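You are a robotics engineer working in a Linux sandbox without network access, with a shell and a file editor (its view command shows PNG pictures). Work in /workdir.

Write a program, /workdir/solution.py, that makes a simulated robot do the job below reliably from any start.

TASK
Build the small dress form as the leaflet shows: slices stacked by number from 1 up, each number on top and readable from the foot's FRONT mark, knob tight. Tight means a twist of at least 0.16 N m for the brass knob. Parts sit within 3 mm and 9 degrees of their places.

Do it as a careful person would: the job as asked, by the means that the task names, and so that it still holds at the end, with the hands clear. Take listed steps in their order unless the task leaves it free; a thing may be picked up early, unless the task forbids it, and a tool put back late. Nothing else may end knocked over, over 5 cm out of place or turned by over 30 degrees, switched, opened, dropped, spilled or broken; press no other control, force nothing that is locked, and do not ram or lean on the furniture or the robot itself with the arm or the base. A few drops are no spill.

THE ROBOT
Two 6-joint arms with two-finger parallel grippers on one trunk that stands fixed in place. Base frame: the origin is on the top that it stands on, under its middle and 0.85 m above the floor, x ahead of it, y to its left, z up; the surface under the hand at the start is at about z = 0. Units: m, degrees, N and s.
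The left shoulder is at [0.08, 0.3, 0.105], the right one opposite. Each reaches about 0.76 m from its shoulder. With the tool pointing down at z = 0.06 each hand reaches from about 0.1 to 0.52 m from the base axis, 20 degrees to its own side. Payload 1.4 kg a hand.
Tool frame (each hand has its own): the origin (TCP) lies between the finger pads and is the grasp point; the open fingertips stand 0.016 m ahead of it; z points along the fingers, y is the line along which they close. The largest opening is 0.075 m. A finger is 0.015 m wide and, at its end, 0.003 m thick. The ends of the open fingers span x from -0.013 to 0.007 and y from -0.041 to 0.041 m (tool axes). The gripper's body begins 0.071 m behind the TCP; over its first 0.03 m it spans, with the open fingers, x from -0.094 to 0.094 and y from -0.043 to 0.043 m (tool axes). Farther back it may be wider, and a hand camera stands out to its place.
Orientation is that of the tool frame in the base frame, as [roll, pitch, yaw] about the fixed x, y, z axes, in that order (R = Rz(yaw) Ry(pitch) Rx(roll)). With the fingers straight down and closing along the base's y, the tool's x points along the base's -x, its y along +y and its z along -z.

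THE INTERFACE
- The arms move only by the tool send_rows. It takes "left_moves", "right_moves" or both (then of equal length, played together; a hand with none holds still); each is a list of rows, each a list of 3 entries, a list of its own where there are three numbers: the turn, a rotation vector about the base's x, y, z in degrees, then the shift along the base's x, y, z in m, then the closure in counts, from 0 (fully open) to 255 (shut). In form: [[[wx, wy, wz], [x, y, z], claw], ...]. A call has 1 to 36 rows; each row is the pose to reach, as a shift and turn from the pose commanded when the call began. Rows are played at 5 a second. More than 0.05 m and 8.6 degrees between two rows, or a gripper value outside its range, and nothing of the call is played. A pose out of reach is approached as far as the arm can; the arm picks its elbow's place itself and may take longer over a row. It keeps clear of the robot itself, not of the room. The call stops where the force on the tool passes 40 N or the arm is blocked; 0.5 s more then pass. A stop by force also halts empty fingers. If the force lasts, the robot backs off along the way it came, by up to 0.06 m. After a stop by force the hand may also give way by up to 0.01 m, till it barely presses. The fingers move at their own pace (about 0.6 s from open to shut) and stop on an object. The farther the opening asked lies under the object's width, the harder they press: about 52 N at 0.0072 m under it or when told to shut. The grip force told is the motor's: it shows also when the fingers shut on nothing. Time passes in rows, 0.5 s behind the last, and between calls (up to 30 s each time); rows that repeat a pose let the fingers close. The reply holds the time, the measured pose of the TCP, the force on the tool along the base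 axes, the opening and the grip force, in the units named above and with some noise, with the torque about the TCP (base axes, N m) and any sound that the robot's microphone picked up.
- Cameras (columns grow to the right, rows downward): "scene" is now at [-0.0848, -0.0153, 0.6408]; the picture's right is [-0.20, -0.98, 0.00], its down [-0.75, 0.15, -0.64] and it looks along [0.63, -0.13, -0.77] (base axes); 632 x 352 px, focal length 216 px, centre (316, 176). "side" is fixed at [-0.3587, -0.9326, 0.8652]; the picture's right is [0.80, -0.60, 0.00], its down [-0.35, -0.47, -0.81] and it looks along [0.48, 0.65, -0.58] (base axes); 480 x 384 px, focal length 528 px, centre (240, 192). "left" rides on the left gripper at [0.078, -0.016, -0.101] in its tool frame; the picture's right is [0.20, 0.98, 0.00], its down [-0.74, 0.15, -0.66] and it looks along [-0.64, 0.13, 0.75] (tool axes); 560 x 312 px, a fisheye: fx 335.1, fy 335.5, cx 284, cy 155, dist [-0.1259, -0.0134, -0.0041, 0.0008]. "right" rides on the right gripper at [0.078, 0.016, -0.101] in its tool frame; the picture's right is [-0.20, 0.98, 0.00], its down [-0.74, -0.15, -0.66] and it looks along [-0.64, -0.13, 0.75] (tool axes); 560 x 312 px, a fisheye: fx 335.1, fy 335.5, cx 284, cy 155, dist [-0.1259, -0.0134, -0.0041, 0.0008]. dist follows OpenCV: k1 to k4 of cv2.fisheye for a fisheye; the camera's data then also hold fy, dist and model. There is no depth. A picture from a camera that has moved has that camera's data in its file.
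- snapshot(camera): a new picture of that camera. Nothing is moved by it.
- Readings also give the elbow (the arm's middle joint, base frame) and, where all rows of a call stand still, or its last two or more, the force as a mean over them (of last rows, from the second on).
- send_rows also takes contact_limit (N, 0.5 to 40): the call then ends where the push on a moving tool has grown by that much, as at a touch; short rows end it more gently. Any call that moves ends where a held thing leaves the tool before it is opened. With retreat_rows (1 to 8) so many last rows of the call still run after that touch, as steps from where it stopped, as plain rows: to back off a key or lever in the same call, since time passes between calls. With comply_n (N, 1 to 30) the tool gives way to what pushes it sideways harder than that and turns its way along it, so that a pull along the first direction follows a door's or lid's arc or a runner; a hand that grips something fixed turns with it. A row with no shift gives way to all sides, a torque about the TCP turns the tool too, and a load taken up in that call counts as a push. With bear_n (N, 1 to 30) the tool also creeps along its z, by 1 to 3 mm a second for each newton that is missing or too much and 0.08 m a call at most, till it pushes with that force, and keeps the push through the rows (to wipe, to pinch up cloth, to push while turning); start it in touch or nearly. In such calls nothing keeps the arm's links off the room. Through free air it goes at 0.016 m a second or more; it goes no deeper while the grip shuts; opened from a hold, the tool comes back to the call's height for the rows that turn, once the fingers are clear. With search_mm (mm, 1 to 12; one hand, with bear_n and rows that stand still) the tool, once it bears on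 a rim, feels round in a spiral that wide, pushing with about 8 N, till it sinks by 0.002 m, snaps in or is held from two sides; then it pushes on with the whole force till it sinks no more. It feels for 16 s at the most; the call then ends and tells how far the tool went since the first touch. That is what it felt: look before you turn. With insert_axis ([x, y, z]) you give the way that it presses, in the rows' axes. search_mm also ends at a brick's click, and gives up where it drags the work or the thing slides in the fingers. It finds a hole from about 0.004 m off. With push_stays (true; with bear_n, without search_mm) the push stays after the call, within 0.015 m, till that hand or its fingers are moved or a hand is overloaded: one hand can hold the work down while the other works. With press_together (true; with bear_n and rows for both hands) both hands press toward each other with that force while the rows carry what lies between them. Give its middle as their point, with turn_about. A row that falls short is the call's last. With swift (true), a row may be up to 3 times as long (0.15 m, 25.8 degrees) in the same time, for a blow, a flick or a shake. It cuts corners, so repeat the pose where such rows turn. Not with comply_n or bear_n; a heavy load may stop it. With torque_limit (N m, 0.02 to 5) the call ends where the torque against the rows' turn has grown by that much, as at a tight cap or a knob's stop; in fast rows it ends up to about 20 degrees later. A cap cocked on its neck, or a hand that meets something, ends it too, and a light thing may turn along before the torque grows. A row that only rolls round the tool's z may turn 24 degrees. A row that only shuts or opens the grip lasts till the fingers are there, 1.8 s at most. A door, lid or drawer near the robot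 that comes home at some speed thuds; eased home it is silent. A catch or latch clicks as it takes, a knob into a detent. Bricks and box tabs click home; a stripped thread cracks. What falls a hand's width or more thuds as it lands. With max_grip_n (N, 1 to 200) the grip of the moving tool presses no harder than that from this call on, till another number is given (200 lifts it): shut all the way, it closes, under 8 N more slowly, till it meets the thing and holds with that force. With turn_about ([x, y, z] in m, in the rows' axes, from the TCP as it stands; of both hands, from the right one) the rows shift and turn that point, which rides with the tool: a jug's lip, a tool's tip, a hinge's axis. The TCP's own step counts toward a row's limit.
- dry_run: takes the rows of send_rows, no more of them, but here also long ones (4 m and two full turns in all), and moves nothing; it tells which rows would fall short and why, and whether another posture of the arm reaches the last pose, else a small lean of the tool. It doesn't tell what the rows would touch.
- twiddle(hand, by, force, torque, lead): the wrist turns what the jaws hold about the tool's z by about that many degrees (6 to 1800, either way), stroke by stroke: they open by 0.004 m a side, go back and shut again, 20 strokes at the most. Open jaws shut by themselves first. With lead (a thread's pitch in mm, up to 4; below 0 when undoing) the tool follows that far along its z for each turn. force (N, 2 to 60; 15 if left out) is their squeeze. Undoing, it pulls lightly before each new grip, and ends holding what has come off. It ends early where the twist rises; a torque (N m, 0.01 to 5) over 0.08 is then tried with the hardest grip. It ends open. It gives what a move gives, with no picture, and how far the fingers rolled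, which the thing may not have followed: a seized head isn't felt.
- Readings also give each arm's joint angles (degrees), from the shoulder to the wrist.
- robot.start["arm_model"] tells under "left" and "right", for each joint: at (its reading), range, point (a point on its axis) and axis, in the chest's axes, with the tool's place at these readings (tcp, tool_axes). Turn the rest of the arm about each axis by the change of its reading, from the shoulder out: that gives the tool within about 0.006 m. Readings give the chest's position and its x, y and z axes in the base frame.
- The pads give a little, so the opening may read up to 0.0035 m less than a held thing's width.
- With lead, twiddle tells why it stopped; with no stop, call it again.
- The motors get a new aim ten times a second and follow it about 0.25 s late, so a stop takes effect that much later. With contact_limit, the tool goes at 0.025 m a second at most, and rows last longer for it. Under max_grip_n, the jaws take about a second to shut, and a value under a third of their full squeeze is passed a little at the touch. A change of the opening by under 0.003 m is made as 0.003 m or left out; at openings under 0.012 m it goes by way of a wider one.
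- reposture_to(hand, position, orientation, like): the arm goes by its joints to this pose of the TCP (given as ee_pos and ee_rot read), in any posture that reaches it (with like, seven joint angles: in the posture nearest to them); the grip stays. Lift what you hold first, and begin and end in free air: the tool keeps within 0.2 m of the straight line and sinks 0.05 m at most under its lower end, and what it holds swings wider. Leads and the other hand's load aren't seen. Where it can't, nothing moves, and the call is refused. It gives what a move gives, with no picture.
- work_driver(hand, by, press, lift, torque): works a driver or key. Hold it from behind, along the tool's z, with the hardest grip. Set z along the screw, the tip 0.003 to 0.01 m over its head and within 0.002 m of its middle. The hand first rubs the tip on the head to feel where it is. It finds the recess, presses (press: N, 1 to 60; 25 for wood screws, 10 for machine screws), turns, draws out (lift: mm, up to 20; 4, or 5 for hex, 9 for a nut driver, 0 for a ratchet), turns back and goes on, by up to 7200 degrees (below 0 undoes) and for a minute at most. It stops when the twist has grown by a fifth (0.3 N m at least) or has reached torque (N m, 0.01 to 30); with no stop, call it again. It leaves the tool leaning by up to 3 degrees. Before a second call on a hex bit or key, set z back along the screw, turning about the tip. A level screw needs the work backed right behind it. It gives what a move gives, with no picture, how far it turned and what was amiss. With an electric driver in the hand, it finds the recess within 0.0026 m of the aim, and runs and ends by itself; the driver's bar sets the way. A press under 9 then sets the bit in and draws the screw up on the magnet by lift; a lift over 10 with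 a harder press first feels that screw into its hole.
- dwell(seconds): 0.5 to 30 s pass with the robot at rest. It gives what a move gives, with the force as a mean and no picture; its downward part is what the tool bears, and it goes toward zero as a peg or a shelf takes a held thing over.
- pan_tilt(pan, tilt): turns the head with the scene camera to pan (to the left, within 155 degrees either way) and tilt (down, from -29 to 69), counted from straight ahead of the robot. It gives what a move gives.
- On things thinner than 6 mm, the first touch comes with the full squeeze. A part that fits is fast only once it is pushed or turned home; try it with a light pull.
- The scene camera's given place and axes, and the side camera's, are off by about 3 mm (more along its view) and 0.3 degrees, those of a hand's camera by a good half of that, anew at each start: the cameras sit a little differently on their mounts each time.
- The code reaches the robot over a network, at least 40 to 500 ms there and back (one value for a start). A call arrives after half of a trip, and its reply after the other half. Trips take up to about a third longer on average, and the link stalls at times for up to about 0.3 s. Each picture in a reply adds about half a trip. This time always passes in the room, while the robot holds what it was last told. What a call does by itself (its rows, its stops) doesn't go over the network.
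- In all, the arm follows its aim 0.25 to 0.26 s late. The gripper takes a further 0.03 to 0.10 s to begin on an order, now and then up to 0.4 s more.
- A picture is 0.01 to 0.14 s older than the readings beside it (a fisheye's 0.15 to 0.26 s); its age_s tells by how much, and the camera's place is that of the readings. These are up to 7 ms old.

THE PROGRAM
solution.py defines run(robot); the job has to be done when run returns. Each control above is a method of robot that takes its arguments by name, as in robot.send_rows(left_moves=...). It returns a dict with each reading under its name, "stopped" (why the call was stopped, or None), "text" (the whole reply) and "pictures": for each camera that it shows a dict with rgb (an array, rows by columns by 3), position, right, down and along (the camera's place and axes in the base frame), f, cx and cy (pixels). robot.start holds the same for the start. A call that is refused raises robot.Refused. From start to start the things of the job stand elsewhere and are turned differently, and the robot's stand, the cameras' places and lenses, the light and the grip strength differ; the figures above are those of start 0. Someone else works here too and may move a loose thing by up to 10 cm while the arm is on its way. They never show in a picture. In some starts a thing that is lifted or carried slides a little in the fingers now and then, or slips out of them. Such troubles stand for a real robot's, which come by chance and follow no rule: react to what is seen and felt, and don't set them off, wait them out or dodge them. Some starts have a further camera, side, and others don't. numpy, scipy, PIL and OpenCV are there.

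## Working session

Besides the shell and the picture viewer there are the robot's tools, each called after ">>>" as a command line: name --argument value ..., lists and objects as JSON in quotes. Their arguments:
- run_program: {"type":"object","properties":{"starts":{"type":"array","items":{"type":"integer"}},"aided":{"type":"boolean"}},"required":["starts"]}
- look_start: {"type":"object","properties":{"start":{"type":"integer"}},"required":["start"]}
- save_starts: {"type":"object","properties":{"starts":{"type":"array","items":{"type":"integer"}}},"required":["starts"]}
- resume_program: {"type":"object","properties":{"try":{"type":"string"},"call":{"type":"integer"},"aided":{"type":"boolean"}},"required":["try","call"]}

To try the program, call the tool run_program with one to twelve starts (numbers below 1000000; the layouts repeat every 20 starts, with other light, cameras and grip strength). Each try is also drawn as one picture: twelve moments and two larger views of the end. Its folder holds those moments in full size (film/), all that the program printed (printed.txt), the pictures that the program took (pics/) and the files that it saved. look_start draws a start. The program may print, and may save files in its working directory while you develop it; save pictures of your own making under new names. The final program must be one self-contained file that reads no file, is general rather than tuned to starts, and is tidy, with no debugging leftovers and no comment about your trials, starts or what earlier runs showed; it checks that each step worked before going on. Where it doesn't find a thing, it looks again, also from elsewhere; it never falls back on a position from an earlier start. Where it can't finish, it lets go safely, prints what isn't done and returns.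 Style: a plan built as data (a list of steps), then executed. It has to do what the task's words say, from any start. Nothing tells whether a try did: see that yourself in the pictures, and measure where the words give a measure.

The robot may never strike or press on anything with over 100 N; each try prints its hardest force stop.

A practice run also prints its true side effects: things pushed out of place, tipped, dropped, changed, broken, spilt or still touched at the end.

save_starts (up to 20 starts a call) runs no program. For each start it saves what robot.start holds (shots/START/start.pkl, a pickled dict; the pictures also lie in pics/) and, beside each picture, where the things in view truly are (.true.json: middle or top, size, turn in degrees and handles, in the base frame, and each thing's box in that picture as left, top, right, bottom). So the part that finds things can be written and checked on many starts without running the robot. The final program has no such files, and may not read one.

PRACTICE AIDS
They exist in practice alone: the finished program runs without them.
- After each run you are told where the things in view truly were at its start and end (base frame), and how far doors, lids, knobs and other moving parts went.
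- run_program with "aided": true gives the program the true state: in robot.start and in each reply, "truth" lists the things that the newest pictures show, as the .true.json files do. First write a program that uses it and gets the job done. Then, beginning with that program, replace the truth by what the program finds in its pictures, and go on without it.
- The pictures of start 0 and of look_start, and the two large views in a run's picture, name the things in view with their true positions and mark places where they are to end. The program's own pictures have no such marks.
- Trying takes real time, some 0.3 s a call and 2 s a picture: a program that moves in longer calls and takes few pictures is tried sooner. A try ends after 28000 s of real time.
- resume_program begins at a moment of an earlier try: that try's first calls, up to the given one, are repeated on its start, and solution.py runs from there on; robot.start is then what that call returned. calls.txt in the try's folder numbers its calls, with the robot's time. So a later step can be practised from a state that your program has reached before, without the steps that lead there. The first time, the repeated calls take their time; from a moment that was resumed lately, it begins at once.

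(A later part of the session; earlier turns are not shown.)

```bash
cd /workdir; cat src/40_fitting.py; cat dev/e30.py
```

```text
# ---------------------------------------------------------------- shapes, and fitting them to edges

HOLE = 0.0125
STUD = 0.0145
QUARTERS = yawed(np.arange(4) * 90.0)

# How far a fit may shift (m) and turn (radians) a thing about the base's axes.
UPRIGHT = [0.01, 0.01, 0.004, 0, 0, 0.2]
ANY_WAY = [0.01, 0.01, 0.01, 0.15, 0.15, 0.2]


def rim(length, width, centre, eye):
    """Points on a level ellipse, its directions there, and how far the wall under them faces the eye."""
    angle = np.linspace(0, 2 * np.pi, 40, endpoint=False)
    points = np.c_[length * np.cos(angle), width * np.sin(angle), 0 * angle] / 2 + centre
    along = unit(np.c_[-length * np.sin(angle), width * np.cos(angle), 0 * angle])
    return points, along, (np.cross(along, UP) * unit(eye - points)).sum(1)


def flanks(points, facing, depths):
    """The two upright edges under a rim at which its wall turns away from the eye."""
    turning = np.flatnonzero((facing > 0) != np.roll(facing > 0, 1))
    turning -= np.abs(facing[turning - 1]) < np.abs(facing[turning])
    lines = (points[turning, None] - np.array(depths)[:, None] * UP).reshape(-1, 3)
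    return lines, np.tile(UP, (len(lines), 1)), np.full(len(lines), facing.max() > 0.5)


class Thing:
    """An oval or round disc with a square hole. p is the middle of the hole's top, x the long axis.

    The disc's own middle lies bulge along y from the hole and its top boss under the hole's; mark is
    where its lettering is.
    """

    face_down = False

    def __init__(self, name, size, bulge=0.0, boss=0.0, mark=None, weight=0.2):
        self.name, self.size, self.bulge, self.boss, self.mark = name, np.array(size), bulge, boss, mark
        self.weight = weight
        self.p, self.R = np.zeros(3), np.eye(3)

    def at(self, p, R):
        other = copy.copy(self)
        other.p, other.R = p, R
        return other

    def moved(self, p, R):
        """A copy turned by R and then shifted by p."""
        return self.at(p + R @ self.p, R @ self.R)

    def changed(self, step):
        return self.at(self.p + step[:3], turn(step[3:]) @ self.R)

    def middle(self):
        return self.p + self.R @ [0, self.bulge, -self.boss - self.size[2] / 2]

    def bottom(self):
        return self.p - self.R[:, 2] * (self.boss + self.size[2])

    def round(self):
        return self.size[0] == self.size[1]

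    def period(self):
        """The least turn about its axis after which the thing is the same again."""
        return 90.0 if self.round() else 360.0 if self.mark else 180.0

    def tilt(self):
        return np.degrees(np.arccos(min(self.R[2, 2], 1)))

    def tall(self):
        return self.size[2] > 0.015

    def fallen(self):
        return self.tilt() > 50

    def gape(self):
        """How wide the fingers open around the thing."""
        return min(self.size[1] + 0.018 + self.size[2] * np.sin(np.radians(self.tilt())) / 2, OPEN)

    def ways_to_grasp(self):
        """The headings, leans and depths, in its own axes, at which the fingers may take the thing."""
        return (np.arange(0, 360, 10 if self.round() else 180),
                [58, 72, 88, -72, -88] if self.fallen() else [0, 15, 25, 33, 42, -15, -28],
                [0.016, 0.011, 0.007] if self.tall() else [self.size[2] - 0.002])

    def walls(self):
        """The four walls around the hole, if the thing is a ring."""
        wall = Wall(self.name, [HOLE, (self.size[1] - HOLE) / 2, self.size[2]])
        return [wall.at(self.p + R[:, 1] * (HOLE + wall.size[1]) / 2, R) for R in self.R @ QUARTERS if self.round()]

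    def balls(self):
        """Balls (x, y, z, radius) in a row that cover the thing."""
        length, width, height = self.size
        row = np.linspace(-1, 1, 3)[:, None] * self.R[:, 0] * (length - width) / 2
        return np.c_[self.middle() + row, np.full(3, width / 2)]

    def posts(self):
        """Upright cylinders (x, y, radius, top) that cover the thing."""
        balls, tilt = self.balls(), np.radians(self.tilt())
        return np.c_[balls[:, [0, 1, 3]], balls[:, 2] + balls[:, 3] * np.sin(tilt) + self.size[2] / 2 * np.cos(tilt)]

    def edges(self, eye):
        """Groups of points on edges, the edges' directions and which of them show, in the thing's axes."""
        points, along, facing = rim(*self.size[:2], [0, self.bulge, -self.boss], eye)
        return Hole.edges(self, eye) + [(points, along, (facing > 0.15) | (unit(eye)[2] > 0.06)),
                                        (points - self.size[2] * UP, along, facing > 0.15),
                                        flanks(points, facing, np.arange(0.002, self.size[2] - 0.001, 0.001))]

    def outline(self, eye):
        points, ways, shown = map(np.concatenate, zip(*self.edges((eye - self.p) @ self.R)))
        return self.p + points @ self.R.T, ways @ self.R.T, shown


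class Hole(Thing):
    """The mouth of a square hole alone."""

    def edges(self, eye):
        side = np.c_[np.full(4, 0.5), np.linspace(-0.3, 0.3, 4), np.zeros(4)] * HOLE
        return [(side @ quarter.T, np.tile(quarter[:, 1], (4, 1)), np.full(4, unit(eye)[2] > 0.2 and not self.fallen()))
                for quarter in QUARTERS]


class Wall(Thing):
    """One side of a ring, for a pinch with the corner of one fingertip in the hole."""

    def gape(self):
        return self.size[1] + 0.009

    def ways_to_grasp(self):
        return [0, 180], [42, 47], [0.0055]


class Block(Thing):
    """A square block."""

    def edges(self, eye):
        side = np.c_[np.full(8, 0.5), np.linspace(-0.4, 0.4, 8), np.zeros(8)] * self.size
        down = np.linspace(0.1, 0.7, 8)[:, None] * self.size * -UP
        top = [(side @ quarter.T, np.tile(quarter[:, 1], (8, 1)), np.full(8, True)) for quarter in QUARTERS]
        return top + [(corner + down, np.tile(UP, (8, 1)), np.full(8, (corner * (eye - corner) > 0).sum() == 1))
                      for corner in QUARTERS @ (self.size * [0.5, 0.5, 0])]

    def balls(self):
        corners = self.middle() + QUARTERS @ (self.size * [1, 1, 0] / 3) @ self.R.T
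        return np.c_[np.vstack([self.middle(), corners]), self.size[0] * np.array([0.5, 0.2, 0.2, 0.2, 0.2])]


class Knob(Thing):
    """A fluted drum with a narrower flat top, on a narrower hub."""

    def period(self):
        return 1.0

    def walls(self):
        return []

    def edges(self, eye):
        top, along, _ = rim(0.024, 0.024, 0, eye)
        drum, _, facing = rim(0.029, 0.029, 0, eye)
        hub, _, hub_facing = rim(0.0195, 0.0195, -0.0235 * UP, eye)
        edges = [(top, along, np.full(len(top), eye[2] > 0)), (drum - 0.003 * UP, along, np.abs(facing + 0.05) < 0.2),
                 (drum - 0.016 * UP, along, facing > 0.15), flanks(drum, facing, np.arange(0.005, 0.016, 0.001))]
        if unit(eye)[2] < 0.4:
            edges += [(hub, along, hub_facing > 0.15), flanks(hub, hub_facing, np.arange(-0.005, 0, 0.0005))]
        return edges


class Spine(Thing):
    """The square rod. p is the middle of its shoulder, on which the stud stands; bare is how much of it
    shows, and parts are what it carries, placed in its own axes."""

    bare, parts = 0.2, ()

    def topmost(self):
        """A copy of which little more than the stud shows."""
        top = self.at(self.p, self.R)
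        top.bare = 0.03
        return top

    def balls(self):
        return np.c_[self.p + np.linspace(STUD, -self.size[2], 14)[:, None] * self.R[:, 2], np.full(14, 0.012)]

    def posts(self):
        return np.array([[self.p[0], self.p[1], 0.01, self.p[2] + STUD]])

    def edges(self, eye):
        down = np.arange(0.004, self.bare, 0.004)[:, None] * -UP
        rod = [(corner + down, np.tile(UP, (len(down), 1)), np.full(len(down), (corner * (eye - corner) > 0).sum() == 1))
               for corner in QUARTERS @ (self.size * [0.5, 0.5, 0])]
        tip, along, facing = rim(0.0055, 0.0055, STUD * UP, eye)
        stud = [flanks(tip, facing, np.arange(0.001, 0.013, 0.001)), (tip, along, facing < -0.93)]
        side = np.c_[np.full(6, 0.5), np.linspace(-0.35, 0.35, 6), np.full(6, -1.0)] * self.size
        end = [(side @ quarter.T, np.tile(quarter[:, 1], (6, 1)), np.full(6, self.bare > 0.25 and unit(eye) @ quarter[:, 0] > 0.2))
               for quarter in QUARTERS]
        return rod + stud + end + [part.outline(eye) for part in self.parts[-2:]]


def edge_near(view, pixels, normals, reach):
    """Offset along each normal of the clearest edge within reach pixels, and its contrast."""
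    offsets = np.arange(-reach - 1.5, reach + 1.6, 0.5)
    lines = pixels[:, None] + offsets[:, None] * normals[:, None]
    aside = normals[:, None, ::-1] * [1, -1]
    profile = sum(view.sample(lines + shift * aside) for shift in (-1, 0, 1)) / 3
    contrast = np.linalg.norm(profile[:, 4:] - profile[:, :-4], axis=2)
    offsets = offsets[2:-2]
    peak = (contrast[:, 1:-1] >= contrast[:, :-2]) & (contrast[:, 1:-1] >= contrast[:, 2:])
    best = (peak * np.sqrt(contrast[:, 1:-1]) * np.exp(-0.5 * (offsets[1:-1] / reach) ** 2)).argmax(1) + 1
    before, at, after = (contrast[np.arange(len(best)), best + i] for i in (-1, 0, 1))
    fine = 0.25 * (after - before) / np.maximum(2 * at - before - after, 1e-6)
    return offsets[best] + np.clip(fine, -0.25, 0.25), at * peak.any(1)


def compare(thing, views, reach):
    """For each point of a thing's outline in the views: the pixels to the nearest edge, that edge's
    contrast, and by how many pixels the point follows each shift and turn of the thing."""
    rows = [np.zeros((0, 8))]
    for view in views:
        points, ways, shown = thing.outline(view.p)
        shown &= view.sees(points)
        if shown.sum() >= 8:
            points, ways = points[shown], ways[shown]
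            pixels = view.project(points)
            rates = (view.project(points[:, None] + 1e-5 * np.eye(3)) - pixels[:, None]) / 1e-5
            normals = unit(np.einsum("ni,nij->nj", ways, rates))[:, ::-1] * [1, -1]
            by_shift = np.einsum("nij,nj->ni", rates, normals)
            rows.append(np.c_[(*edge_near(view, pixels, normals, reach), by_shift, np.cross(points - thing.p, by_shift))])
    rows = np.vstack(rows)
    return rows[:, 0], rows[:, 1], rows[:, 2:]


def fit(thing, views, spread, reaches=(6, 4, 3, 2, 2)):
    """A copy of a thing moved onto its edges in the views, with the share of its outline that they support."""
    spread, total = np.maximum(spread, 1e-7), np.zeros(6)
    for reach in reaches:
        miss, contrast, slope = compare(thing.changed(total), views, reach)
        step = np.zeros(6)
        for scale in reach * np.array([1, 0.5, 0.3, 0.2]):
            weight = np.minimum(contrast / 25, 1) / (1 + ((miss - slope @ step) / scale) ** 2) / 0.5 ** 2
            step = np.linalg.solve(slope.T @ (weight[:, None] * slope) + np.diag(spread ** -2),
                                   slope.T @ (weight * miss) - total / spread ** 2)
        total += step
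    fitted = thing.changed(total)
    fitted.support = np.sum((np.abs(miss - slope @ step) < 0.9) & (contrast > 8)) / max(len(miss), 14)
    return fitted


def locate(thing, view, spread, asides=range(-8, 9, 2), ups=(-3, 0, 3)):
    """The best fit in one view of a thing that may be so many millimetres to the side or higher."""
    across = unit(np.cross(thing.p - view.p, UP))
    starts = [thing.changed(np.r_[aside * across + up * UP, 0, 0, 0] / 1e3) for aside, up in zip(*combinations(asides, ups))]
    scale = (np.abs(asides).max() * np.array([1, 1, 0]) + np.abs(ups).max() * UP + 2) / 1e3
    return max((fit(start, [view], spread, (4, 3, 2, 2)) for start in starts),
               key=lambda guess: guess.support - 0.1 * np.sum(((guess.p - thing.p) / scale) ** 2))


def triangulated(views, point, offsets):
    """An offset near a point, from what each view tells of it across its line of sight."""
    across = np.array([np.eye(3) - np.outer(ray, ray) for ray in unit(point - np.array([view.p for view in views]))])
    return np.linalg.solve(across.sum(0) + 1e-3 * np.eye(3), np.einsum("nij,nj->i", across, offsets))


# drop practice: parts are let go on purpose soon after they were lifted, to exercise the recovery
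RNG = [None]; WANT = {}; SINCE = [0, None]
_grip2 = Bench.grip
def _gripped(self, arm, thing):
    _grip2(self, arm, thing)
    SINCE[0], SINCE[1] = 0, None
    on_knob = arm is self.hand and lean_of(arm.held.R[:, 2]) > 50 and not arm.origin.fallen()
    plain = arm.origin.tilt() < 8 and not getattr(arm.origin, 'face_down', False) and not isinstance(thing, Wall)
    if WANT.get(thing.name) and plain and (WANT[thing.name][0] == 'lean') == bool(on_knob):
        SINCE[1] = int(RNG[0].integers(1, 3)); WANT[thing.name].pop(0)
Bench.grip = _gripped
_send2 = Arm.send
def _sent(self, commands, **options):
    if self.held is not None and SINCE[1]:
        SINCE[0] += 1
        if SINCE[0] == SINCE[1]:
            SINCE[1] = None
            commands = np.clip(commands, self.limits[:, 0] + 0.3, self.limits[:, 1] - 0.3)
            rows = [q for a, b in zip([self.command, *commands], commands) for q in self.rows(a, b)]
            k = min(3 if SINCE[0] == 1 else int(RNG[0].integers(2, 10)), len(rows) - 1); rows = rows[:k + 3]
            p0, R0 = self.model.forward(self.command); shut = self.claw
            opened = int(255 * (1 - min(self.width() + .008, OPEN) / OPEN))
            moves = [[np.degrees(rotvec(R @ R0.T)).tolist(), (p - p0).tolist(), shut if i < k else opened] for i, (p, R) in enumerate(map(self.model.forward, rows))]
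            self.bot.call('send_rows', **{self.name + '_moves': moves}); self.command = rows[-1]; self.aim = self.joints()
            print('DROP #%d' % COUNT[0], self.held.name, 'move', SINCE[0], 'row', k, self.pose()[0] * 1e3, 'lean %.0f' % lean_of(self.held.R[:, 2]))
            _send2(self, [self.command] * 4)
            return False
    return _send2(self, commands, **options)
Arm.send = _sent
_works = works
def works(builder, step):
    b = builder.bot
    print('STEP', step, b.reading['time'], '#%d' % COUNT[0], 'cpu %.0f' % time.process_time())
    ok = _works(builder, step)
    if not ok: print('TROUBLE #%d' % COUNT[0], step)
    if not ok or step[0] == 'plant': b.call('snapshot', camera='scene')
    if not ok or step[0] != 'recover': checkpoint(b, (builder, 0))
    return ok
@guarded
def run(robot):
    global ATTEMPTS
    ATTEMPTS = 7
    rng = RNG[0] = np.random.default_rng(int(abs(robot.start['right_ee_pos'][0]) * 1e6 + abs(robot.start['left_ee_pos'][2]) * 1e5))
    B = Builder(Bot(robot))
    for step in PLAN[:4]:
        if not achieves(B, step): return print('GAVE UP', step)
    order = [0] + [int(i) for i in rng.permutation(np.arange(1, len(STACK)))]
    if STACK[order[1]].round(): order[1], order[2] = order[2], order[1]
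    STACK[:] = [STACK[i] for i in order]
    for part in STACK[1:]: WANT[part.name] = [['top', 'lean'], ['lean', 'lean'], ['lean', 'top']][int(rng.integers(3))]
    WANT['knob'] = ['top'] * int(rng.random() < .5); WANT['column'] = [['top', 'lean'][int(rng.integers(2))]] * int(rng.random() < .3)
    for part in STACK:
        if B.bot.reading['time'] > 1650: break
        if not achieves(B, ('stack', part.name)): return print('GAVE UP', part.name)
    print('DONE', len(B.stacked), B.bot.reading['time'])
```

```bash
cd /workdir; cat src/10_geometry.py src/20_arm.py
```

```text
import copy

import cv2
import numpy as np
from scipy import sparse
from scipy.sparse.csgraph import connected_components
from scipy.spatial.transform import Rotation

UP = np.array([0.0, 0.0, 1.0])


# ---------------------------------------------------------------- geometry

def skew(v):
    """Cross-product matrices of one or many vectors."""
    k = np.zeros(np.shape(v)[:-1] + (3, 3))
    k[..., 0, 1], k[..., 0, 2], k[..., 1, 2] = -v[..., 2], v[..., 1], -v[..., 0]
    return k - np.swapaxes(k, -1, -2)


def turn(vector):
    """Rotation matrices of one or many rotation vectors in radians."""
    return Rotation.from_rotvec(vector).as_matrix()


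def rotvec(matrix):
    return Rotation.from_matrix(matrix).as_rotvec()


def yawed(degrees):
    return turn(np.radians(degrees)[..., None] * UP)


def yaw_of(matrix):
    return np.degrees(np.arctan2(matrix[..., 1, 0], matrix[..., 0, 0]))


def wrap(degrees, period=360.0):
    return (degrees + period / 2) % period - period / 2


def tool(heading, lean):
    """Tool axes for fingers that lean from straight down toward a heading and close level."""
    return yawed(heading) @ turn(np.radians(lean)[..., None] * [0, -1, 0]) @ np.diag([-1.0, 1.0, -1.0])


def heading_of(R):
    """The heading of tool axes."""
    return yaw_of(R) + 180


def lean_of(up):
    """The lean at which a direction, given in tool axes, points up."""
    return np.degrees(np.arctan2(-up[0], -up[2]))


def ahead(heading):
    return yawed(heading)[..., 0]


def combinations(*values):
    """One flat array for each list of values, together running through all their combinations."""
    return [a.ravel().astype(float) for a in np.meshgrid(*values, indexing="ij")]


def unit(v):
    return v / np.linalg.norm(v, axis=-1, keepdims=True)


class View:
    """A picture with its lens and the camera's place (p) and axes (columns of R)."""

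    def __init__(self, picture):
        self.rgb = picture["rgb"]
        self.p = np.array(picture["position"], float)
        axes = np.array([picture["right"], picture["down"], picture["along"]]).T
        self.R = Rotation.from_matrix(axes).as_matrix()
        self.f = np.array([picture["f"], picture.get("fy", picture["f"])])
        self.centre = np.array([picture["cx"], picture["cy"]])
        self.dist = np.array(picture["dist"]) if picture.get("model") == "fisheye" else None
        self.free = np.ones(self.rgb.shape[:2], np.uint8)

    def sample(self, pixels):
        """Colours at a two-dimensional array of pixel places."""
        return cv2.remap(self.rgb, pixels.astype(np.float32), None, cv2.INTER_LINEAR).astype(np.float32)

    def hide(self, corners):
        """Mask what lies behind a convex body."""
        outline = cv2.convexHull(self.project(np.linspace(corners[:, None], corners[None], 5).reshape(-1, 3)).astype(np.int32))
        cv2.fillConvexPoly(self.free, outline, 0)
        cv2.polylines(self.free, [outline], True, 0, 9)

    def sees(self, points):
        """Which points lie in the picture and are not masked."""
        column, row = np.moveaxis(np.round(self.project(points)).astype(int), -1, 0)
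        height, width = self.free.shape
        inside = (column > 3) & (column < width - 4) & (row > 3) & (row < height - 4)
        return inside & (self.free[row * inside, column * inside] > 0)

    def quality(self, points):
        """From 0 to 1, how steeply and closely points are seen."""
        way = self.p - points
        return self.sees(points) * unit(way)[..., 2] ** 3 * np.minimum(1, 0.2 / np.linalg.norm(way, axis=-1))

    def bend(self, angle):
        if self.dist is None:
            return np.tan(np.minimum(angle, 1.5))
        return angle * np.polyval(np.r_[self.dist[::-1], 1.0], angle * angle)

    def project(self, points):
        local = (points - self.p) @ self.R
        side = np.maximum(np.hypot(local[..., 0], local[..., 1]), 1e-12)
        angle = np.minimum(np.arctan2(side, local[..., 2]), 1.35)
        return local[..., :2] * (self.bend(angle) / side)[..., None] * self.f + self.centre

    def rays(self, pixels):
        """Unit rays through pixels, in the camera's own axes."""
        flat = (pixels - self.centre) / self.f
        radius = np.maximum(np.hypot(flat[..., 0], flat[..., 1]), 1e-12)
        angles = np.linspace(0, 1.35, 2000)
        angle = np.interp(radius, self.bend(angles), angles)
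        return np.concatenate([flat * (np.sin(angle) / radius)[..., None], np.cos(angle)[..., None]], -1)


# ---------------------------------------------------------------- the arms

JOINTS = [0, 1, 3, 4, 5, 6]
FRICTION = np.array([0.48, 1.05, 1.05, 1.15, 1.0, 0.85])      # degrees that a joint trails its aim
PLAY = np.array([0.17, 0.057, 0.017, 0.02, 0.11, 0.074])      # degrees that a link trails its motor
SAG = np.array([0.0, 0.05, 0.08, 0.15, 0.45, 0.0])            # degrees per N m of weight
DROOP = np.array([0.0, 0.16, 0.27, 0.0, 0.0, 0.0])            # degrees that a motor rests off its aim
STIFFNESS = np.radians([80.0, 80.0, 80.0, 10.0, 10.0, 10.0])  # N m per degree
ROCKING = np.array([1, -1, 1, -1, 1, 1]) * FRICTION
OPEN = 0.075
LINK = 0.048

# What calibration finds: joint offsets (degrees), the camera's shift (mm) and turn (degrees) on its
# mount, and the arm's shift (mm) and tilt (degrees) on the trunk; usual values and their spread.
ERROR_MEAN = np.r_[np.zeros(15), 0.1, -1.1]
ERROR_SPREAD = np.array([0.4] + [2.0] * 5 + [1.5] * 3 + [0.2] * 3 + [20.0] * 3 + [0.2] * 2)

# Balls (x, y, z, radius) that cover the hand, in tool axes; a finger's y counts from its pad.
FINGER = np.array([[1, 2, 10, 6], [-5, 2, 9, 6], [-1, 4, -3, 8], [-14, 4, -3, 8], [-4, 7, -19, 11], [-25, 7, -20, 11],
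                   [-7, 11, -38, 14], [-38, 10, -40, 14], [-10, 14, -58, 17], [-42, 14, -58, 17], [-75, 14, -60, 16]]) * 1e-3
PALM = np.array([[-15, -22, -82, 23], [-15, 22, -82, 23], [-72, -22, -84, 23], [-72, 22, -84, 23],
                 [-82, -31, -83, 13], [-82, 31, -83, 13],
                 [-44, 0, -110, 34], [-44, 0, -145, 34], [-44, 0, -180, 34],
                 [15, 8, -120, 14], [50, 13, -117, 14], [88, 18, -112, 18]]) * 1e-3

# Corners of what the hand hides from its own camera.
FINGER_HULL = np.array([[6, 0, 16], [6, 3, 16], [-7, 0, 16], [-7, 3, 16], [7, 0, -60], [7, 29, -52], [7, 29, -62],
                        [-55, 0, -43], [-60, 24, -48], [-80, 0, -60], [-90, 24, -60]]) * 1e-3
PALM_HULL = np.array([[x, y, z] for x in (8, -90) for y in (-50, 50) for z in (-66, -95)]) * 1e-3


class Trouble(Exception):
    """A step did not work."""


class Chain:
    """Kinematics of six joints, given by their axes at the angles zero."""

    def __init__(self, zero, points, axes, tcp, tool_axes):
        self.zero, self.points, self.axes, self.tcp, self.tool_axes = zero, points, axes, tcp, tool_axes

    def corrected(self, errors):
        tilt = turn(np.radians([errors[15], errors[16], 0]))
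        shift = self.points[0] - tilt @ self.points[0] + errors[12:15] * 1e-3
        return Chain(self.zero - errors[:6], self.points @ tilt.T + shift, self.axes @ tilt.T,
                     tilt @ self.tcp + shift, tilt @ self.tool_axes)

    def frames(self, q):
        """Tool pose, joint axes and points on them, for one set of joint angles or many."""
        angles, k = np.radians(q - self.zero)[..., None, None], skew(self.axes)
        steps = np.eye(3) + np.sin(angles) * k + (1 - np.cos(angles)) * (k @ k)
        R, t, axes, points = np.eye(3), np.zeros(np.shape(q)[:-1] + (3,)), [], []
        for i, (axis, point) in enumerate(zip(self.axes, self.points)):
            points.append(R @ point + t)
            R = R @ steps[..., i, :, :]
            axes.append(R @ axis)
            t = points[-1] - R @ point
        return R @ self.tcp + t, R @ self.tool_axes, np.stack(axes, -2), np.stack(points, -2)

    def forward(self, q):
        return self.frames(q)[:2]

    def azimuth(self, p):
        return np.degrees(np.arctan2(p[..., 1] - self.points[0, 1], p[..., 0] - self.points[0, 0]))

    def solve(self, p, R, q=None):
        """Joint angles of one or many tool poses; not a number where there are none."""
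        if q is None:
            q = np.zeros(p.shape[:-1] + (6,)) + [0, 5, 90, 55, 90, 0]
            q[..., 0] = self.azimuth(p - 0.17 * R[..., 2]) * np.sign(self.axes[0, 2])
            q[..., 5] = yaw_of(R @ self.forward(q)[1].swapaxes(-1, -2)) * np.sign(self.axes[5, 2])
        for _ in range(16):
            at, turned, axes, points = self.frames(q)
            error = np.concatenate([p - at, 0.2 * rotvec(R @ turned.swapaxes(-1, -2))], -1)
            solved = np.abs(error).max(-1, keepdims=True) < 2e-6
            if solved.all():
                break
            rates = np.concatenate([np.cross(axes, at[..., None, :] - points), 0.2 * axes], -1)
            step = np.linalg.solve(rates @ rates.swapaxes(-1, -2) + 1e-6 * np.eye(6), rates @ error[..., None])[..., 0]
            q = q + np.degrees(step / np.maximum(1, np.abs(step).max(-1, keepdims=True) / 0.45))
        return np.where(solved, q, np.nan)


class Arm:
    """One arm: its calibration, and moves given as true poses of the tool."""

    trim = np.zeros(6)      # degrees added to the joints' aims, by which they fell short nearby

    def __init__(self, bot, name):
        self.bot, self.name = bot, name
        model, chest = bot.reading["arm_model"][name], np.array(bot.reading["chest position"])
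        self.model = Chain(np.array(model["at"])[JOINTS], np.array(model["point"])[JOINTS] + chest,
                           unit(np.array(model["axis"])[JOINTS]), np.array(model["tcp"]) + chest,
                           Rotation.from_matrix(np.array(model["tool_axes"]).T).as_matrix())
        self.limits = np.array(model["range"])[JOINTS]
        self.range = self.limits[:, 0] + [5, 5, 5, 5, 25, 5], self.limits[:, 1] - [5, 5, 5, 5, 25, 5]
        self.side = np.sign(self.model.points[0, 1])
        p, R = self.read_pose()
        camera = View(bot.reading["pictures"][name])
        self.mount = R.T @ (camera.p - p), R.T @ camera.R
        self.claw, self.load = 0, 0.0
        self.held = self.origin = self.way_out = None
        self.rest()
        self.anchor = self.aim, p
        self.correct(ERROR_MEAN)
        self.eye = self.placed(camera, self.aim, OPEN)

    def rest(self):
        """Take the place where the arm stands as the one commanded."""
        self.command = self.motors()
        self.aim = self.joints()

    def correct(self, errors):
        self.errors, self.true = errors, self.model.corrected(errors)

    def room(self, q):
        """Degrees left to the nearest joint limit, or until the hand folds onto the arm's base."""
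        unfolded = np.maximum(195 - q[..., 2] - q[..., 3], 137 - q[..., 4])
        return np.nan_to_num(np.minimum(np.minimum(q - self.limits[:, 0], self.limits[:, 1] - q).min(-1), unfolded), nan=-90)

    def hand_balls(self, width):
        """Balls that cover the hand and what it holds, in tool axes."""
        finger = FINGER + [0, width / 2, 0, 0]
        hand = np.vstack([finger, finger * [1, -1, 1, 1], PALM * [1, -self.side, 1, 1]])
        return hand if self.held is None else np.vstack([hand, self.held.balls()])

    def balls(self, qs, width):
        """Middles and radii of balls that cover the hand, what it holds and the arm, at many joint angles."""
        (p, R, axes, points), hand = self.true.frames(qs), self.hand_balls(width)
        links = np.concatenate([[points[:, 4] + 0.025 * self.side * axes[:, 4]], np.linspace(points[:, 2], points[:, 3], 6),
                                [0.8 * points[:, 2] + 0.2 * points[:, 1]]]).swapaxes(0, 1)
        return (np.concatenate([p[:, None] + hand[:, :3] @ R.swapaxes(1, 2), links], 1),
                np.r_[hand[:, 3], np.full(links.shape[1], LINK)])

    def weight(self, q):
        """Torque of the arm's own weight about each joint."""
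        p, R, axes, points = self.model.frames(q)
        masses = [(1, 1.3, (points[1] + points[2]) / 2), (2, 0.9, (points[2] + points[3]) / 2),
                  (3, 0.45, points[4]), (5, 0.9, p - R @ [0.044, 0, 0.1])]
        return sum((np.arange(6) <= joint) * (axes * np.cross(centre - points, -9.81 * mass * UP)).sum(1)
                   for joint, mass, centre in masses)

    def effort(self, q, force, at=(0, 0, 0)):
        """Degrees to add to the joints' aims so that a point of the tool exerts a force."""
        p, R, axes, points = self.true.frames(q)
        return np.cross(axes, p + R @ at - points) @ force / STIFFNESS

    def read_pose(self):
        reading = self.bot.reading
        return (np.array(reading[self.name + "_ee_pos"]),
                Rotation.from_euler("xyz", reading[self.name + "_ee_rot"], degrees=True).as_matrix())

    def motors(self):
        rough = np.array(self.bot.reading[self.name + "_joint angles"])[JOINTS]
        fine = self.model.solve(*self.read_pose(), rough)
        return fine if np.abs(fine - rough).max() < 0.6 else rough

    def joints(self):
        """Joint angles behind the gears."""
        q = self.motors()
        return q + SAG * self.weight(q) - PLAY * np.clip((self.command - q) / FRICTION, -1, 1)

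    def pose(self):
        return self.true.forward(self.joints())

    def hold(self, thing):
        """Take a thing, placed in the base frame, as riding with the tool from now on."""
        p, R = self.pose()
        self.held = thing.moved(-R.T @ p, R.T)
        return self.held

    def holding(self, p, R):
        """The tool's pose that gives the held thing a pose."""
        axes = R @ self.held.R.T
        return p - axes @ self.held.p, axes

    def carried(self):
        """The held thing, placed in the base frame."""
        return self.held.moved(*self.pose())

    def width(self):
        return self.bot.reading[self.name + "_gripper_width"]

    def camera(self, q, errors):
        p, R = self.model.corrected(errors).forward(q)
        return p + R @ (self.mount[0] + errors[6:9] * 1e-3), R @ turn(np.radians(errors[9:12])) @ self.mount[1]

    def rows(self, a, b):
        """Motor angles from a to b in steps that one row can make."""
        (p0, R0), (p1, R1) = self.model.forward(a), self.model.forward(b)
        if np.linalg.norm(p1 - p0) < 0.048 and np.degrees(np.linalg.norm(rotvec(R1 @ R0.T))) < 8.4:
            return [b]
        return self.rows(a, (a + b) / 2) + self.rows((a + b) / 2, b)

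    def send(self, commands, **options):
        """Play motor angles as rows; False if the robot stopped short."""
        commands = np.clip(commands, self.limits[:, 0] + 0.3, self.limits[:, 1] - 0.3)
        rows = [q for a, b in zip([self.command, *commands], commands) for q in self.rows(a, b)]
        for batch in np.array_split(rows, (len(rows) + 35) // 36):
            p0, R0 = self.model.forward(self.command)
            moves = [[np.degrees(rotvec(R @ R0.T)).tolist(), (p - p0).tolist(), self.claw]
                     for p, R in map(self.model.forward, batch)]
            reply = self.bot.call("send_rows", **{self.name + "_moves": moves}, **options)
            self.command = batch[-1]
            if reply["stopped"] or any("out of reach" in key for key in reply):
                for arm in self.bot.arms:
                    arm.rest()
                return False
        return True

    def play(self, aims, extras, **options):
        """Run through joint aims, each with an extra in degrees, bearing the load in the hand."""
        commands = [q - DROOP - SAG * self.weight(q) + self.effort(q, self.load * UP) + self.trim + extra
                    for q, extra in zip(aims, extras)]
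        if not self.send(commands, **options):
            raise Trouble("the %s arm was stopped" % self.name)
        self.aim = aims[-1]

    def line(self, p, R, step, start=None):
        """Joint aims along a straight line of the tool, step metres a row."""
        q = self.aim if start is None else start
        p0, R0 = self.true.forward(q)
        spin = rotvec(R @ R0.T)
        count = int(max(np.linalg.norm(p - p0) / step, np.linalg.norm(spin) * 0.22 / step)) + 1
        aims = []
        for share in np.arange(1, count + 1) / count:
            q = self.true.solve(p0 + (p - p0) * share, turn(spin * share) @ R0, q)
            if self.room(q) < 0:
                raise Trouble("the %s hand cannot reach" % self.name)
            aims.append(q)
        return aims

    def follow(self, aims, settle=False, **options):
        """Run through aims, leading each joint by its friction; settle rocks the friction out at the end."""
        lead, extras, last = np.zeros(6), [], self.aim
        for q in aims:
            lead = np.clip(lead + (q - last) * 6, -FRICTION, FRICTION)
            extras.append(lead)
            last = q
        settling = rocking([*np.linspace(1.3, 0.55, 18), 0]) if settle else []
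        extras += [0.85 * lead, 0.7 * lead] + settling
        self.play(list(aims) + [last] * (len(extras) - len(aims)), extras, **options)
        for _ in range(2):
            if settle and 0.0014 < self.gap() < 0.008:
                note("   trim", (self.pose()[0] - self.true.forward(last)[0]) * 1e3)
                self.trim = self.trim + 0.8 * (last - self.joints())
                self.play([last] * len(settling), settling)

    def gap(self):
        """How far the tool is from where it should be."""
        return np.linalg.norm(self.pose()[0] - self.true.forward(self.aim)[0])

    def move(self, p, R, step=0.03, settle=False):
        self.follow(self.line(p, R, step), settle)

    def bear(self, aims, force=(0, 0, 0), at=(0, 0, 0), linger=3):
        """Run through aims, rocking the joints, while a point of the tool exerts a force."""
        aims = list(aims) + [aims[-1]] * (linger + 1)
        extras = rocking([1.0] * (len(aims) - 1) + [0])
        self.play(aims, [self.effort(q, force, at) + extra for q, extra in zip(aims, extras)])

    def lower(self, pose, levels, lag):
        """Lower the hand through levels until it lags so far behind; gives the level that it got to."""
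        for level in levels:
            p, R = pose(level)
            self.bear(self.line(p, R, max(np.linalg.norm(p - self.pose()[0]) / 8, 0.001)))
            behind = (self.pose()[0] - p)[2]
            note("   lower %.1f behind %.1f" % (level * 1e3, behind * 1e3), (self.pose()[0] - p)[:2] * 1e3)
            if behind > lag:
                break
        return level + behind

    def grip(self, width, rows=3, **options):
        """Open or shut the fingers where the hand is."""
        self.claw = int(round(255 * (1 - min(width, OPEN) / OPEN)))
        self.send([self.command] * rows, **options)
        return self.width()

    def look(self):
        view = View(self.bot.call("snapshot", camera=self.name)["pictures"][self.name])
        return self.placed(view, self.joints(), self.width())

    def placed(self, view, q, width):
        """A view of this hand's camera with its calibrated place and the fingers masked."""
        view.joints, (view.p, view.R) = q, self.camera(q, self.errors)
        p, R = self.true.forward(q)
        finger = FINGER_HULL + [0, width / 2, 0]
        for corners in (finger, finger * [1, -1, 1], PALM_HULL):
            view.hide(p + corners @ R.T)
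        return view

    def mask(self, view):
        """Mask the nearer finger in a view of another camera."""
        p, R = self.pose()
        view.hide(p + (FINGER_HULL + [0, self.width() / 2, 0]) * [1, np.sign((view.p - p) @ R[:, 1]), 1] @ R.T)


def rocking(sizes):
    """Extras that rock every joint to and fro by so many times its friction."""
    return [(-1) ** (i // 2) * size * ROCKING for i, size in enumerate(sizes)]


class Bot:
    """The robot with its latest readings."""

    def __init__(self, robot):
        self.robot, self.reading = robot, robot.start
        self.arms = self.left, self.right = Arm(self, "left"), Arm(self, "right")

    def call(self, control, **arguments):
        reply = getattr(self.robot, control)(**arguments)
        if "left_ee_pos" in reply:
            self.reading = reply
        return reply
```

```bash
cd /workdir; for s in 301 303 315; do echo "=== $s"; grep -v checkpoint runs/030_start$s/out.txt | grep -v "^   " | awk '/DROP/{f=1} f' | cut -c1-170 | tail -45; done
```

```text
=== 301
#706 found {}
#719 found {'slice 4': 0.81, 'slice 8': 0.81, 'slice 3': 0.64}
#723 relook knob 0.46 [150.58  29.91  21.04] -0.0 by [ 0.59  0.   -1.34]
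#736 lying [('0.49', array([225.68, 156.55,  19.21])), ('0.46', array([238.01, -39.77,  13.42])), ('0.46', array([291.55, 158.14,   9.17])), ('0.43', array([231.03, 163.2
#736 found {}
#750 lying [('0.50', array([203.53, 259.19,  13.99])), ('0.45', array([307.87, 179.64,  11.69])), ('0.41', array([298.  , 260.77,  12.74])), ('0.41', array([203.03, 256.2
#750 found {'slice 8': 0.82, 'slice 4': 0.75}
#764 lying [('0.51', array([212.69, -17.81,  28.7 ])), ('0.48', array([236.23, -16.63,   7.16])), ('0.48', array([ 192.83, -264.22,   15.06])), ('0.48', array([ 191.04, -
#764 found {'slice 9': 0.8, 'slice 10': 0.54}
#778 lying [('0.58', array([516.51, 212.14,  16.71])), ('0.58', array([374.33, 263.1 ,  19.41])), ('0.57', array([378.92, 265.2 ,  16.73])), ('0.55', array([375.97, 263.5
#778 found {'slice 8': 0.69, 'slice 10': 0.66}
#792 lying [('0.49', array([245.68, -27.84,  23.61])), ('0.49', array([ 515.69, -261.36,    1.9 ])), ('0.47', array([241.03, -26.71,  24.05])), ('0.46', array([242.9 ,  -
#792 found {'slice 11': 0.73}
#806 lying [('0.51', array([259.58, 511.87,  12.85])), ('0.51', array([291.16, 510.96,  15.4 ])), ('0.50', array([260.32, 513.53,   9.17])), ('0.48', array([258.46, 510.1
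#806 found {'slice 7': 0.73, 'slice 6': 0.72, 'slice 1': 0.63, 'slice 12': 0.62}
#820 lying [('0.45', array([ 217.4 , -250.4 ,   15.38])), ('0.44', array([ 216.2 , -249.14,   22.78])), ('0.44', array([ 290.94, -439.55,   19.23])), ('0.42', array([  68
#820 found {'slice 2': 0.8, 'slice 5': 0.72, 'hem': 0.68, 'neck': 0.67}
#834 lying [('0.85', array([511.14, 308.82,  18.81])), ('0.75', array([501.4 , 315.08,  21.52])), ('0.70', array([513.16, 312.84,  19.45])), ('0.70', array([501.33, 315.1
#834 found {'knob': 0.85, 'slice 1': 0.7, 'slice 13': 0.68, 'slice 7': 0.67}
#835 stand up knob -0.007072855327821476 -72.0
#838 relook knob 0.34 [517.18 297.75  15.78] 97.7 by [ 5.64  0.68 -3.  ]
#851 lying [('0.43', array([494.3 , 373.11,  23.64])), ('0.43', array([500.58, 370.62,  23.53])), ('0.41', array([498.8 , 374.17,  21.15])), ('0.41', array([379.23, 264.5
#851 found {'slice 13': 0.56, 'slice 3': 0.55}
#864 lying [('0.59', array([287.22, 515.71,  17.14])), ('0.56', array([283.79, 510.86,  17.64])), ('0.56', array([286.77, 499.79,  25.25])), ('0.55', array([287.22, 515.3
#864 found {'slice 13': 0.75, 'slice 1': 0.74, 'slice 7': 0.66, 'knob': 0.52}
stack slice 3: no way to take hold of the knob
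TROUBLE #865 ('stack', 'slice 3')
STEP ('recover',) 1976.3 #866 cpu 173
STEP ('stack', 'slice 3') 1982.6 #868 cpu 173
stack slice 3: no way to take hold of the knob
TROUBLE #868 ('stack', 'slice 3')
STEP ('recover',) 1982.6 #869 cpu 177
STEP ('stack', 'slice 3') 1988.8 #871 cpu 177
stack slice 3: no way to take hold of the knob
TROUBLE #871 ('stack', 'slice 3')
STEP ('recover',) 1988.8 #872 cpu 180
STEP ('stack', 'slice 3') 1994.9 #874 cpu 180
stack slice 3: no way to take hold of the knob
TROUBLE #874 ('stack', 'slice 3')
STEP ('recover',) 1994.9 #875 cpu 184
STEP ('stack', 'slice 3') 2001.1 #877 cpu 184
stack slice 3: no way to take hold of the knob
TROUBLE #877 ('stack', 'slice 3')
STEP ('recover',) 2001.1 #878 cpu 187
GAVE UP slice 3
=== 303
#762 found {'cap': 0.84, 'hem': 0.8, 'neck': 0.78}
stack slice 6: the slice 6 was not found
TROUBLE #762 ('stack', 'slice 6')
STEP ('recover',) 1611.3 #763 cpu 89
STEP ('stack', 'slice 6') 1618.8 #766 cpu 89
#768 seated? slice 6 0.27 [ 5.66 -1.98 -0.81]
#783 found {'knob': 0.58}
#796 found {'slice 4': 0.82, 'slice 8': 0.73, 'knob': 0.6}
#810 found {'slice 11': 0.71, 'slice 9': 0.65}
#824 found {'slice 8': 0.77, 'slice 10': 0.62, 'cap': 0.51}
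#838 found {'slice 11': 0.88}
#852 found {'slice 12': 0.75, 'slice 7': 0.68, 'slice 1': 0.63, 'knob': 0.51}
#866 found {'hem': 0.84, 'neck': 0.83, 'slice 2': 0.83, 'slice 5': 0.79}
#880 found {'slice 1': 0.81, 'slice 7': 0.79, 'slice 3': 0.71, 'slice 13': 0.7}
#894 found {'hem': 0.8, 'neck': 0.79, 'cap': 0.67, 'slice 6': 0.61}
#897 relook knob 0.83 [142.64  27.36  21.73] 26.9 by [ 1.44  3.89 -0.69]
#897 carry slice 6 right merit 5.5 heading -41 lean 36 roll 27 to yaw -89
#900 relook slice 6 0.34 [ 481.89 -375.2    41.72] 151.5 by [-2.86 -0.68  0.25]
#913 found {'cap': 0.83}
#927 found {'hem': 0.79, 'cap': 0.61, 'neck': 0.56}
#940 found {'slice 11': 0.81}
#954 found {'hem': 0.99, 'slice 5': 0.84, 'slice 2': 0.81, 'neck': 0.77}
#967 found {'slice 9': 0.87, 'slice 11': 0.76}
#981 found {'slice 8': 0.71, 'slice 10': 0.68}
#995 found {'slice 8': 0.97, 'knob': 0.87, 'slice 4': 0.84}
#1008 found {'slice 7': 0.85, 'slice 1': 0.84, 'slice 13': 0.79, 'slice 3': 0.75, 'knob': 0.52}
#1021 found {'slice 7': 0.83, 'slice 1': 0.8, 'slice 12': 0.79, 'knob': 0.56}
stack slice 6: the slice 6 was not found
TROUBLE #1021 ('stack', 'slice 6')
STEP ('recover',) 2102.3 #1022 cpu 114
STEP ('stack', 'slice 6') 2111.1 #1025 cpu 114
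#1027 seated? slice 6 0.35 [-1.61  1.87  2.92]
#1041 found {}
#1055 found {'cap': 0.95, 'neck': 0.94, 'hem': 0.93}
#1069 found {'slice 11': 0.82}
#1083 found {'neck': 0.85, 'slice 2': 0.77, 'slice 5': 0.69, 'hem': 0.67}
#1097 found {'slice 9': 0.9}
#1111 found {'slice 10': 0.72, 'slice 8': 0.65, 'neck': 0.54}
#1125 found {'slice 4': 0.8, 'slice 8': 0.68, 'knob': 0.57}
#1138 found {'slice 1': 0.79, 'slice 7': 0.69, 'slice 13': 0.68, 'slice 3': 0.62, 'knob': 0.55}
#1152 found {'slice 7': 0.71, 'slice 12': 0.7, 'slice 1': 0.67, 'slice 8': 0.57, 'knob': 0.52}
stack slice 6: the slice 6 was not found
TROUBLE #1152 ('stack', 'slice 6')
STEP ('recover',) 2355.4 #1153 cpu 124
GAVE UP slice 6
=== 315
#365 at slice 9 [0.09 2.67 4.99]
stack slice 9: the fingers did not get around the slice 9
TROUBLE #365 ('stack', 'slice 9')
STEP ('recover',) 980.8 #366 cpu 51
STEP ('stack', 'slice 9') 989.8 #370 cpu 51
#373 relook knob 0.65 [149.8   30.64  20.49] 15.0 by [ 0.07  1.28 -1.02]
#373 carry slice 9 left merit 1.4 heading -41 lean 42 roll -29 to yaw -92
#376 relook slice 9 1.00 [181.59  52.8   21.73] -69.4 by [ 1.08 -0.64 -0.96]
#379    trim [ 4.   -0.78  4.86]
#380    trim [ 4.25 -1.64  4.62]
#381 at slice 9 [ 4.19 -1.8   4.25]
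stack slice 9: the fingers did not get around the slice 9
TROUBLE #381 ('stack', 'slice 9')
STEP ('recover',) 1023.2 #382 cpu 52
STEP ('stack', 'slice 9') 1032.5 #386 cpu 52
#389 relook knob 0.61 [149.35  28.81  20.72] 15.0 by [-0.45 -1.82  0.23]
#389 carry slice 9 left merit 0.1 heading -69 lean 9 roll -29 to yaw -92
#392 relook slice 9 0.99 [180.03  52.75  22.23] -67.8 by [-1.56 -0.05  0.5 ]
#395    trim [0.54 1.47 5.05]
#396    trim [0.64 1.67 5.16]
#397 at slice 9 [0.75 1.72 5.19]
stack slice 9: the fingers did not get around the slice 9
TROUBLE #397 ('stack', 'slice 9')
STEP ('recover',) 1067.7 #398 cpu 53
STEP ('stack', 'slice 9') 1076.8 #402 cpu 53
#405 relook knob 0.65 [149.19  29.2   20.89] 15.0 by [-0.15  0.38  0.17]
#405 carry slice 9 left merit -4.6 heading -54 lean 29 roll -29 to yaw -92
#408 relook slice 9 0.97 [181.41  52.88  22.09] -68.3 by [ 1.38  0.14 -0.14]
#411    trim [0.81 2.34 5.27]
#412    trim [1.14 2.07 5.48]
#413 at slice 9 [1.09 2.07 5.2 ]
stack slice 9: the fingers did not get around the slice 9
TROUBLE #413 ('stack', 'slice 9')
STEP ('recover',) 1110.7 #414 cpu 54
STEP ('stack', 'slice 9') 1119.8 #418 cpu 54
#421 relook knob 0.65 [149.87  28.7   20.5 ] 15.0 by [ 0.67 -0.5  -0.39]
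#421 carry slice 9 left merit -4.8 heading -42 lean 43 roll -29 to yaw -92
#424 relook slice 9 0.99 [182.13  52.94  21.72] -69.3 by [ 0.72  0.06 -0.37]
#427    trim [ 4.64 -1.05  4.59]
#428    trim [ 4.74 -1.43  4.43]
#429 at slice 9 [ 4.69 -1.78  4.03]
stack slice 9: the fingers did not get around the slice 9
TROUBLE #429 ('stack', 'slice 9')
STEP ('recover',) 1153.7 #430 cpu 55
GAVE UP slice 9
```

```bash
cd /workdir; for s in 301 303 315 306 308 318 300; do echo "=== $s"; grep -v checkpoint runs/030_start$s/out.txt | grep -v "^   \|lying\|    trim\|    lower" | awk '/DROP/{f=1} f' | cut -c1-130 | head -16; done
```

```text
=== 301
DROP #201 column move 1 row 3 [148.59  24.53 102.19] lean 57
stack column: the right arm was stopped
TROUBLE #202 ('stack', 'column')
STEP ('recover',) 477.5 #203 cpu 29
STEP ('stack', 'column') 488.3 #206 cpu 30
#208 seated? column 0.34 [0.95 1.07 1.49]
#222 found {'column': 0.7, 'knob': 0.53}
#223 stand up column -0.0047044641509924314 88.0
#226 relook column 0.48 [294.04 159.79  18.33] 179.7 by [-0.11 -0.14 -1.42]
#239 found {'slice 4': 0.9, 'slice 13': 0.9, 'slice 6': 0.88, 'slice 10': 0.86, 'slice 8': 0.79, 'slice 1': 0.78}
#253 found {'slice 10': 0.78, 'slice 8': 0.78}
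#267 found {'slice 4': 0.78, 'column': 0.68, 'slice 8': 0.62, 'knob': 0.51}
#268 stand up column 0.005193930526387541 72.0
#271 relook column 0.88 [169.64  95.11  14.91] 134.3 by [ 0.74 -0.12 -1.11]
#274 at column [-0.5  -0.63  0.65]
#275 grip column 0.031 [-6.32  0.82  6.73]
=== 303
DROP #164 knob move 1 row 3 [ 387.88 -356.96   79.73] lean 0
stack column: the right arm was stopped
TROUBLE #165 ('stack', 'column')
STEP ('recover',) 361.1 #166 cpu 25
STEP ('stack', 'column') 366.4 #169 cpu 25
#182 found {'hem': 0.93, 'slice 11': 0.92, 'cap': 0.77, 'neck': 0.76, 'knob': 0.65}
#182 carry knob right merit 8.0 heading 70 lean 0 roll 0 to yaw 0
#185 relook knob 0.74 [ 392.47 -356.91   33.15] 0.0 by [-0.07  0.04 -0.06]
#189 at knob [ 0.57 -0.37  1.09]
stack column: the fingers missed the knob
TROUBLE #190 ('stack', 'column')
STEP ('recover',) 410.1 #191 cpu 31
STEP ('stack', 'column') 418.8 #195 cpu 31
#195 carry knob right merit 8.0 heading 80 lean 0 roll -0 to yaw 0
#198 relook knob 0.00 [ 394.04 -357.1    33.44] 0.0 by [ 1.57 -0.19  0.28]
#212 found {'column': 0.95, 'hem': 0.8, 'neck': 0.79, 'cap': 0.79, 'slice 11': 0.78, 'knob': 0.68}
=== 315
DROP #284 slice 9 move 1 row 3 [ 223.37 -224.77   76.24] lean -0
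stack slice 9: the right arm was stopped
TROUBLE #285 ('stack', 'slice 9')
STEP ('recover',) 774.0 #286 cpu 45
STEP ('stack', 'slice 9') 782.1 #289 cpu 45
#291 seated? slice 9 0.37 [ 1.37 -1.28  0.18]
#304 found {'hem': 0.97, 'slice 5': 0.88, 'slice 9': 0.71, 'slice 11': 0.68}
#307 relook knob 0.75 [149.09  31.56  23.83] 15.0 by [-0.2   1.28  0.27]
#307 carry slice 9 right merit 3.6 heading 91 lean 22 roll 3 to yaw -92
#310 relook slice 9 1.00 [ 231.7  -218.86   19.46] -89.1 by [0.5  2.87 4.13]
#314 at slice 9 [ 0.96 -0.49  0.41]
#315 grip slice 9 0.0565 [ 0.18 -3.18  8.62]
#322 put slice 9 [ 1.62  0.29 -0.74]
#326 relook slice 9 1.00 [150.    30.53  35.05] -91.8 by [-0.72 -1.31 -0.79]
#329 at slice 9 [ 0.26 -1.2  -0.03]
#330 grip slice 9 0.0565 [-3.19 -3.01  7.52]
=== 306
DROP #252 hem move 2 row 6 [185.6   11.59 252.8 ] lean 57
stack hem: the right arm was stopped
TROUBLE #253 ('stack', 'hem')
STEP ('recover',) 637.1 #254 cpu 34
STEP ('stack', 'hem') 644.9 #257 cpu 34
#259 seated? hem 0.33 [ 0.6   1.16 -0.44]
#274 found {'hem': 0.78}
#278 relook knob 0.68 [149.42  31.62  22.22] -0.0 by [ 0.32  1.81 -0.73]
#278 carry hem left merit 3.7 heading -38 lean 19 roll -28 to yaw 91
#281 relook hem 0.90 [184.42  49.47  19.94] 129.2 by [ 2.41 -1.64 -3.37]
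#286 at hem [-1.64  3.19  3.41]
stack hem: the fingers did not get around the hem
TROUBLE #286 ('stack', 'hem')
STEP ('recover',) 724.8 #287 cpu 37
STEP ('stack', 'hem') 733.2 #291 cpu 38
#294 relook knob 0.72 [149.46  31.06  21.43] -0.0 by [ 0.04 -0.56 -0.79]
=== 308
DROP #230 slice 4 move 2 row 8 [153.11  26.73  93.14] lean 0
stack slice 4: the left arm was stopped
TROUBLE #231 ('stack', 'slice 4')
STEP ('recover',) 598.5 #232 cpu 32
STEP ('stack', 'slice 4') 607.5 #235 cpu 32
#237 seated? slice 4 0.30 [ 2.43 -1.88  2.98]
#251 found {'slice 4': 0.86, 'knob': 0.68}
#255 relook knob 0.88 [150.57  27.39  22.79] -0.0 by [-0.07 -0.23  0.28]
#256 carry slice 4 left merit -13.5 heading -104 lean -0 roll 0 to yaw -91
#259 relook slice 4 0.95 [200.47  44.36  10.91] -105.7 by [-0.51 -1.42 -0.81]
#262 at slice 4 [-2.71  1.22 15.67]
stack slice 4: the fingers did not get around the slice 4
TROUBLE #262 ('stack', 'slice 4')
STEP ('recover',) 674.3 #263 cpu 36
STEP ('stack', 'slice 4') 688.0 #267 cpu 36
#270 relook knob 0.89 [150.68  27.51  21.93] -0.0 by [ 0.11  0.13 -0.86]
=== 318
DROP #226 knob move 1 row 3 [ 404.81 -344.62   77.35] lean 0
stack column: the right arm was stopped
TROUBLE #227 ('stack', 'column')
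STEP ('recover',) 543.6 #228 cpu 33
STEP ('stack', 'column') 551.5 #231 cpu 33
#244 found {'neck': 0.98, 'cap': 0.92, 'column': 0.87, 'knob': 0.82, 'slice 11': 0.82, 'hem': 0.82}
#244 carry knob right merit 8.0 heading -120 lean -0 roll 0 to yaw 60
#248 relook knob 0.94 [ 405.67 -345.27   30.13] 0.0 by [-0.91 -0.26 -2.1 ]
#252 at knob [ 0.03 -0.02  0.18]
#253 grip knob 0.0286 [ 0.27 -0.31  0.27]
#261 put knob [-2.19 -0.96 -0.27]
#265 relook knob 0.89 [409.14  31.09  22.35] 74.5 by [ 1.33  2.05 -1.15]
#265 carry column right merit -0.2 heading 116 lean -3 roll 1 to yaw 60
#268 relook column 0.97 [ 444.95 -283.76   31.23] 19.4 by [ 0.26  0.68 -1.22]
#273 at column [-0.68 -0.18 -1.28]
#274 grip column 0.0309 [ 2.   -5.08  1.33]
=== 300
DROP #236 slice 4 move 2 row 6 [151.5   31.27  88.57] lean -0
stack slice 4: the left arm was stopped
TROUBLE #237 ('stack', 'slice 4')
STEP ('recover',) 586.2 #238 cpu 36
STEP ('stack', 'slice 4') 595.1 #241 cpu 37
#243 seated? slice 4 0.33 [4.21 0.36 0.56]
#257 found {'knob': 0.74, 'slice 4': 0.65}
#261 relook knob 0.83 [150.97  31.19  20.44] 45.0 by [ 0.78 -0.34 -0.57]
#261 carry slice 4 left merit 6.8 heading -103 lean 26 roll 6 to yaw -91
#264 relook slice 4 0.94 [186.45  80.88   9.05] -100.4 by [ 1.34 -0.64 -0.47]
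#267 at slice 4 [-0.31  0.28 -0.49]
#268 grip slice 4 0.0485 [-0.04 -0.41  7.82]
#275 put slice 4 [ 0.58 -2.88 -1.41]
#280 relook slice 4 0.98 [150.87  28.79  34.24] -90.8 by [-0.68  0.48  1.8 ]
#284 at slice 4 [-0.59  0.22  0.3 ]
#285 grip slice 4 0.0485 [-2.07  0.71  6.43]
```

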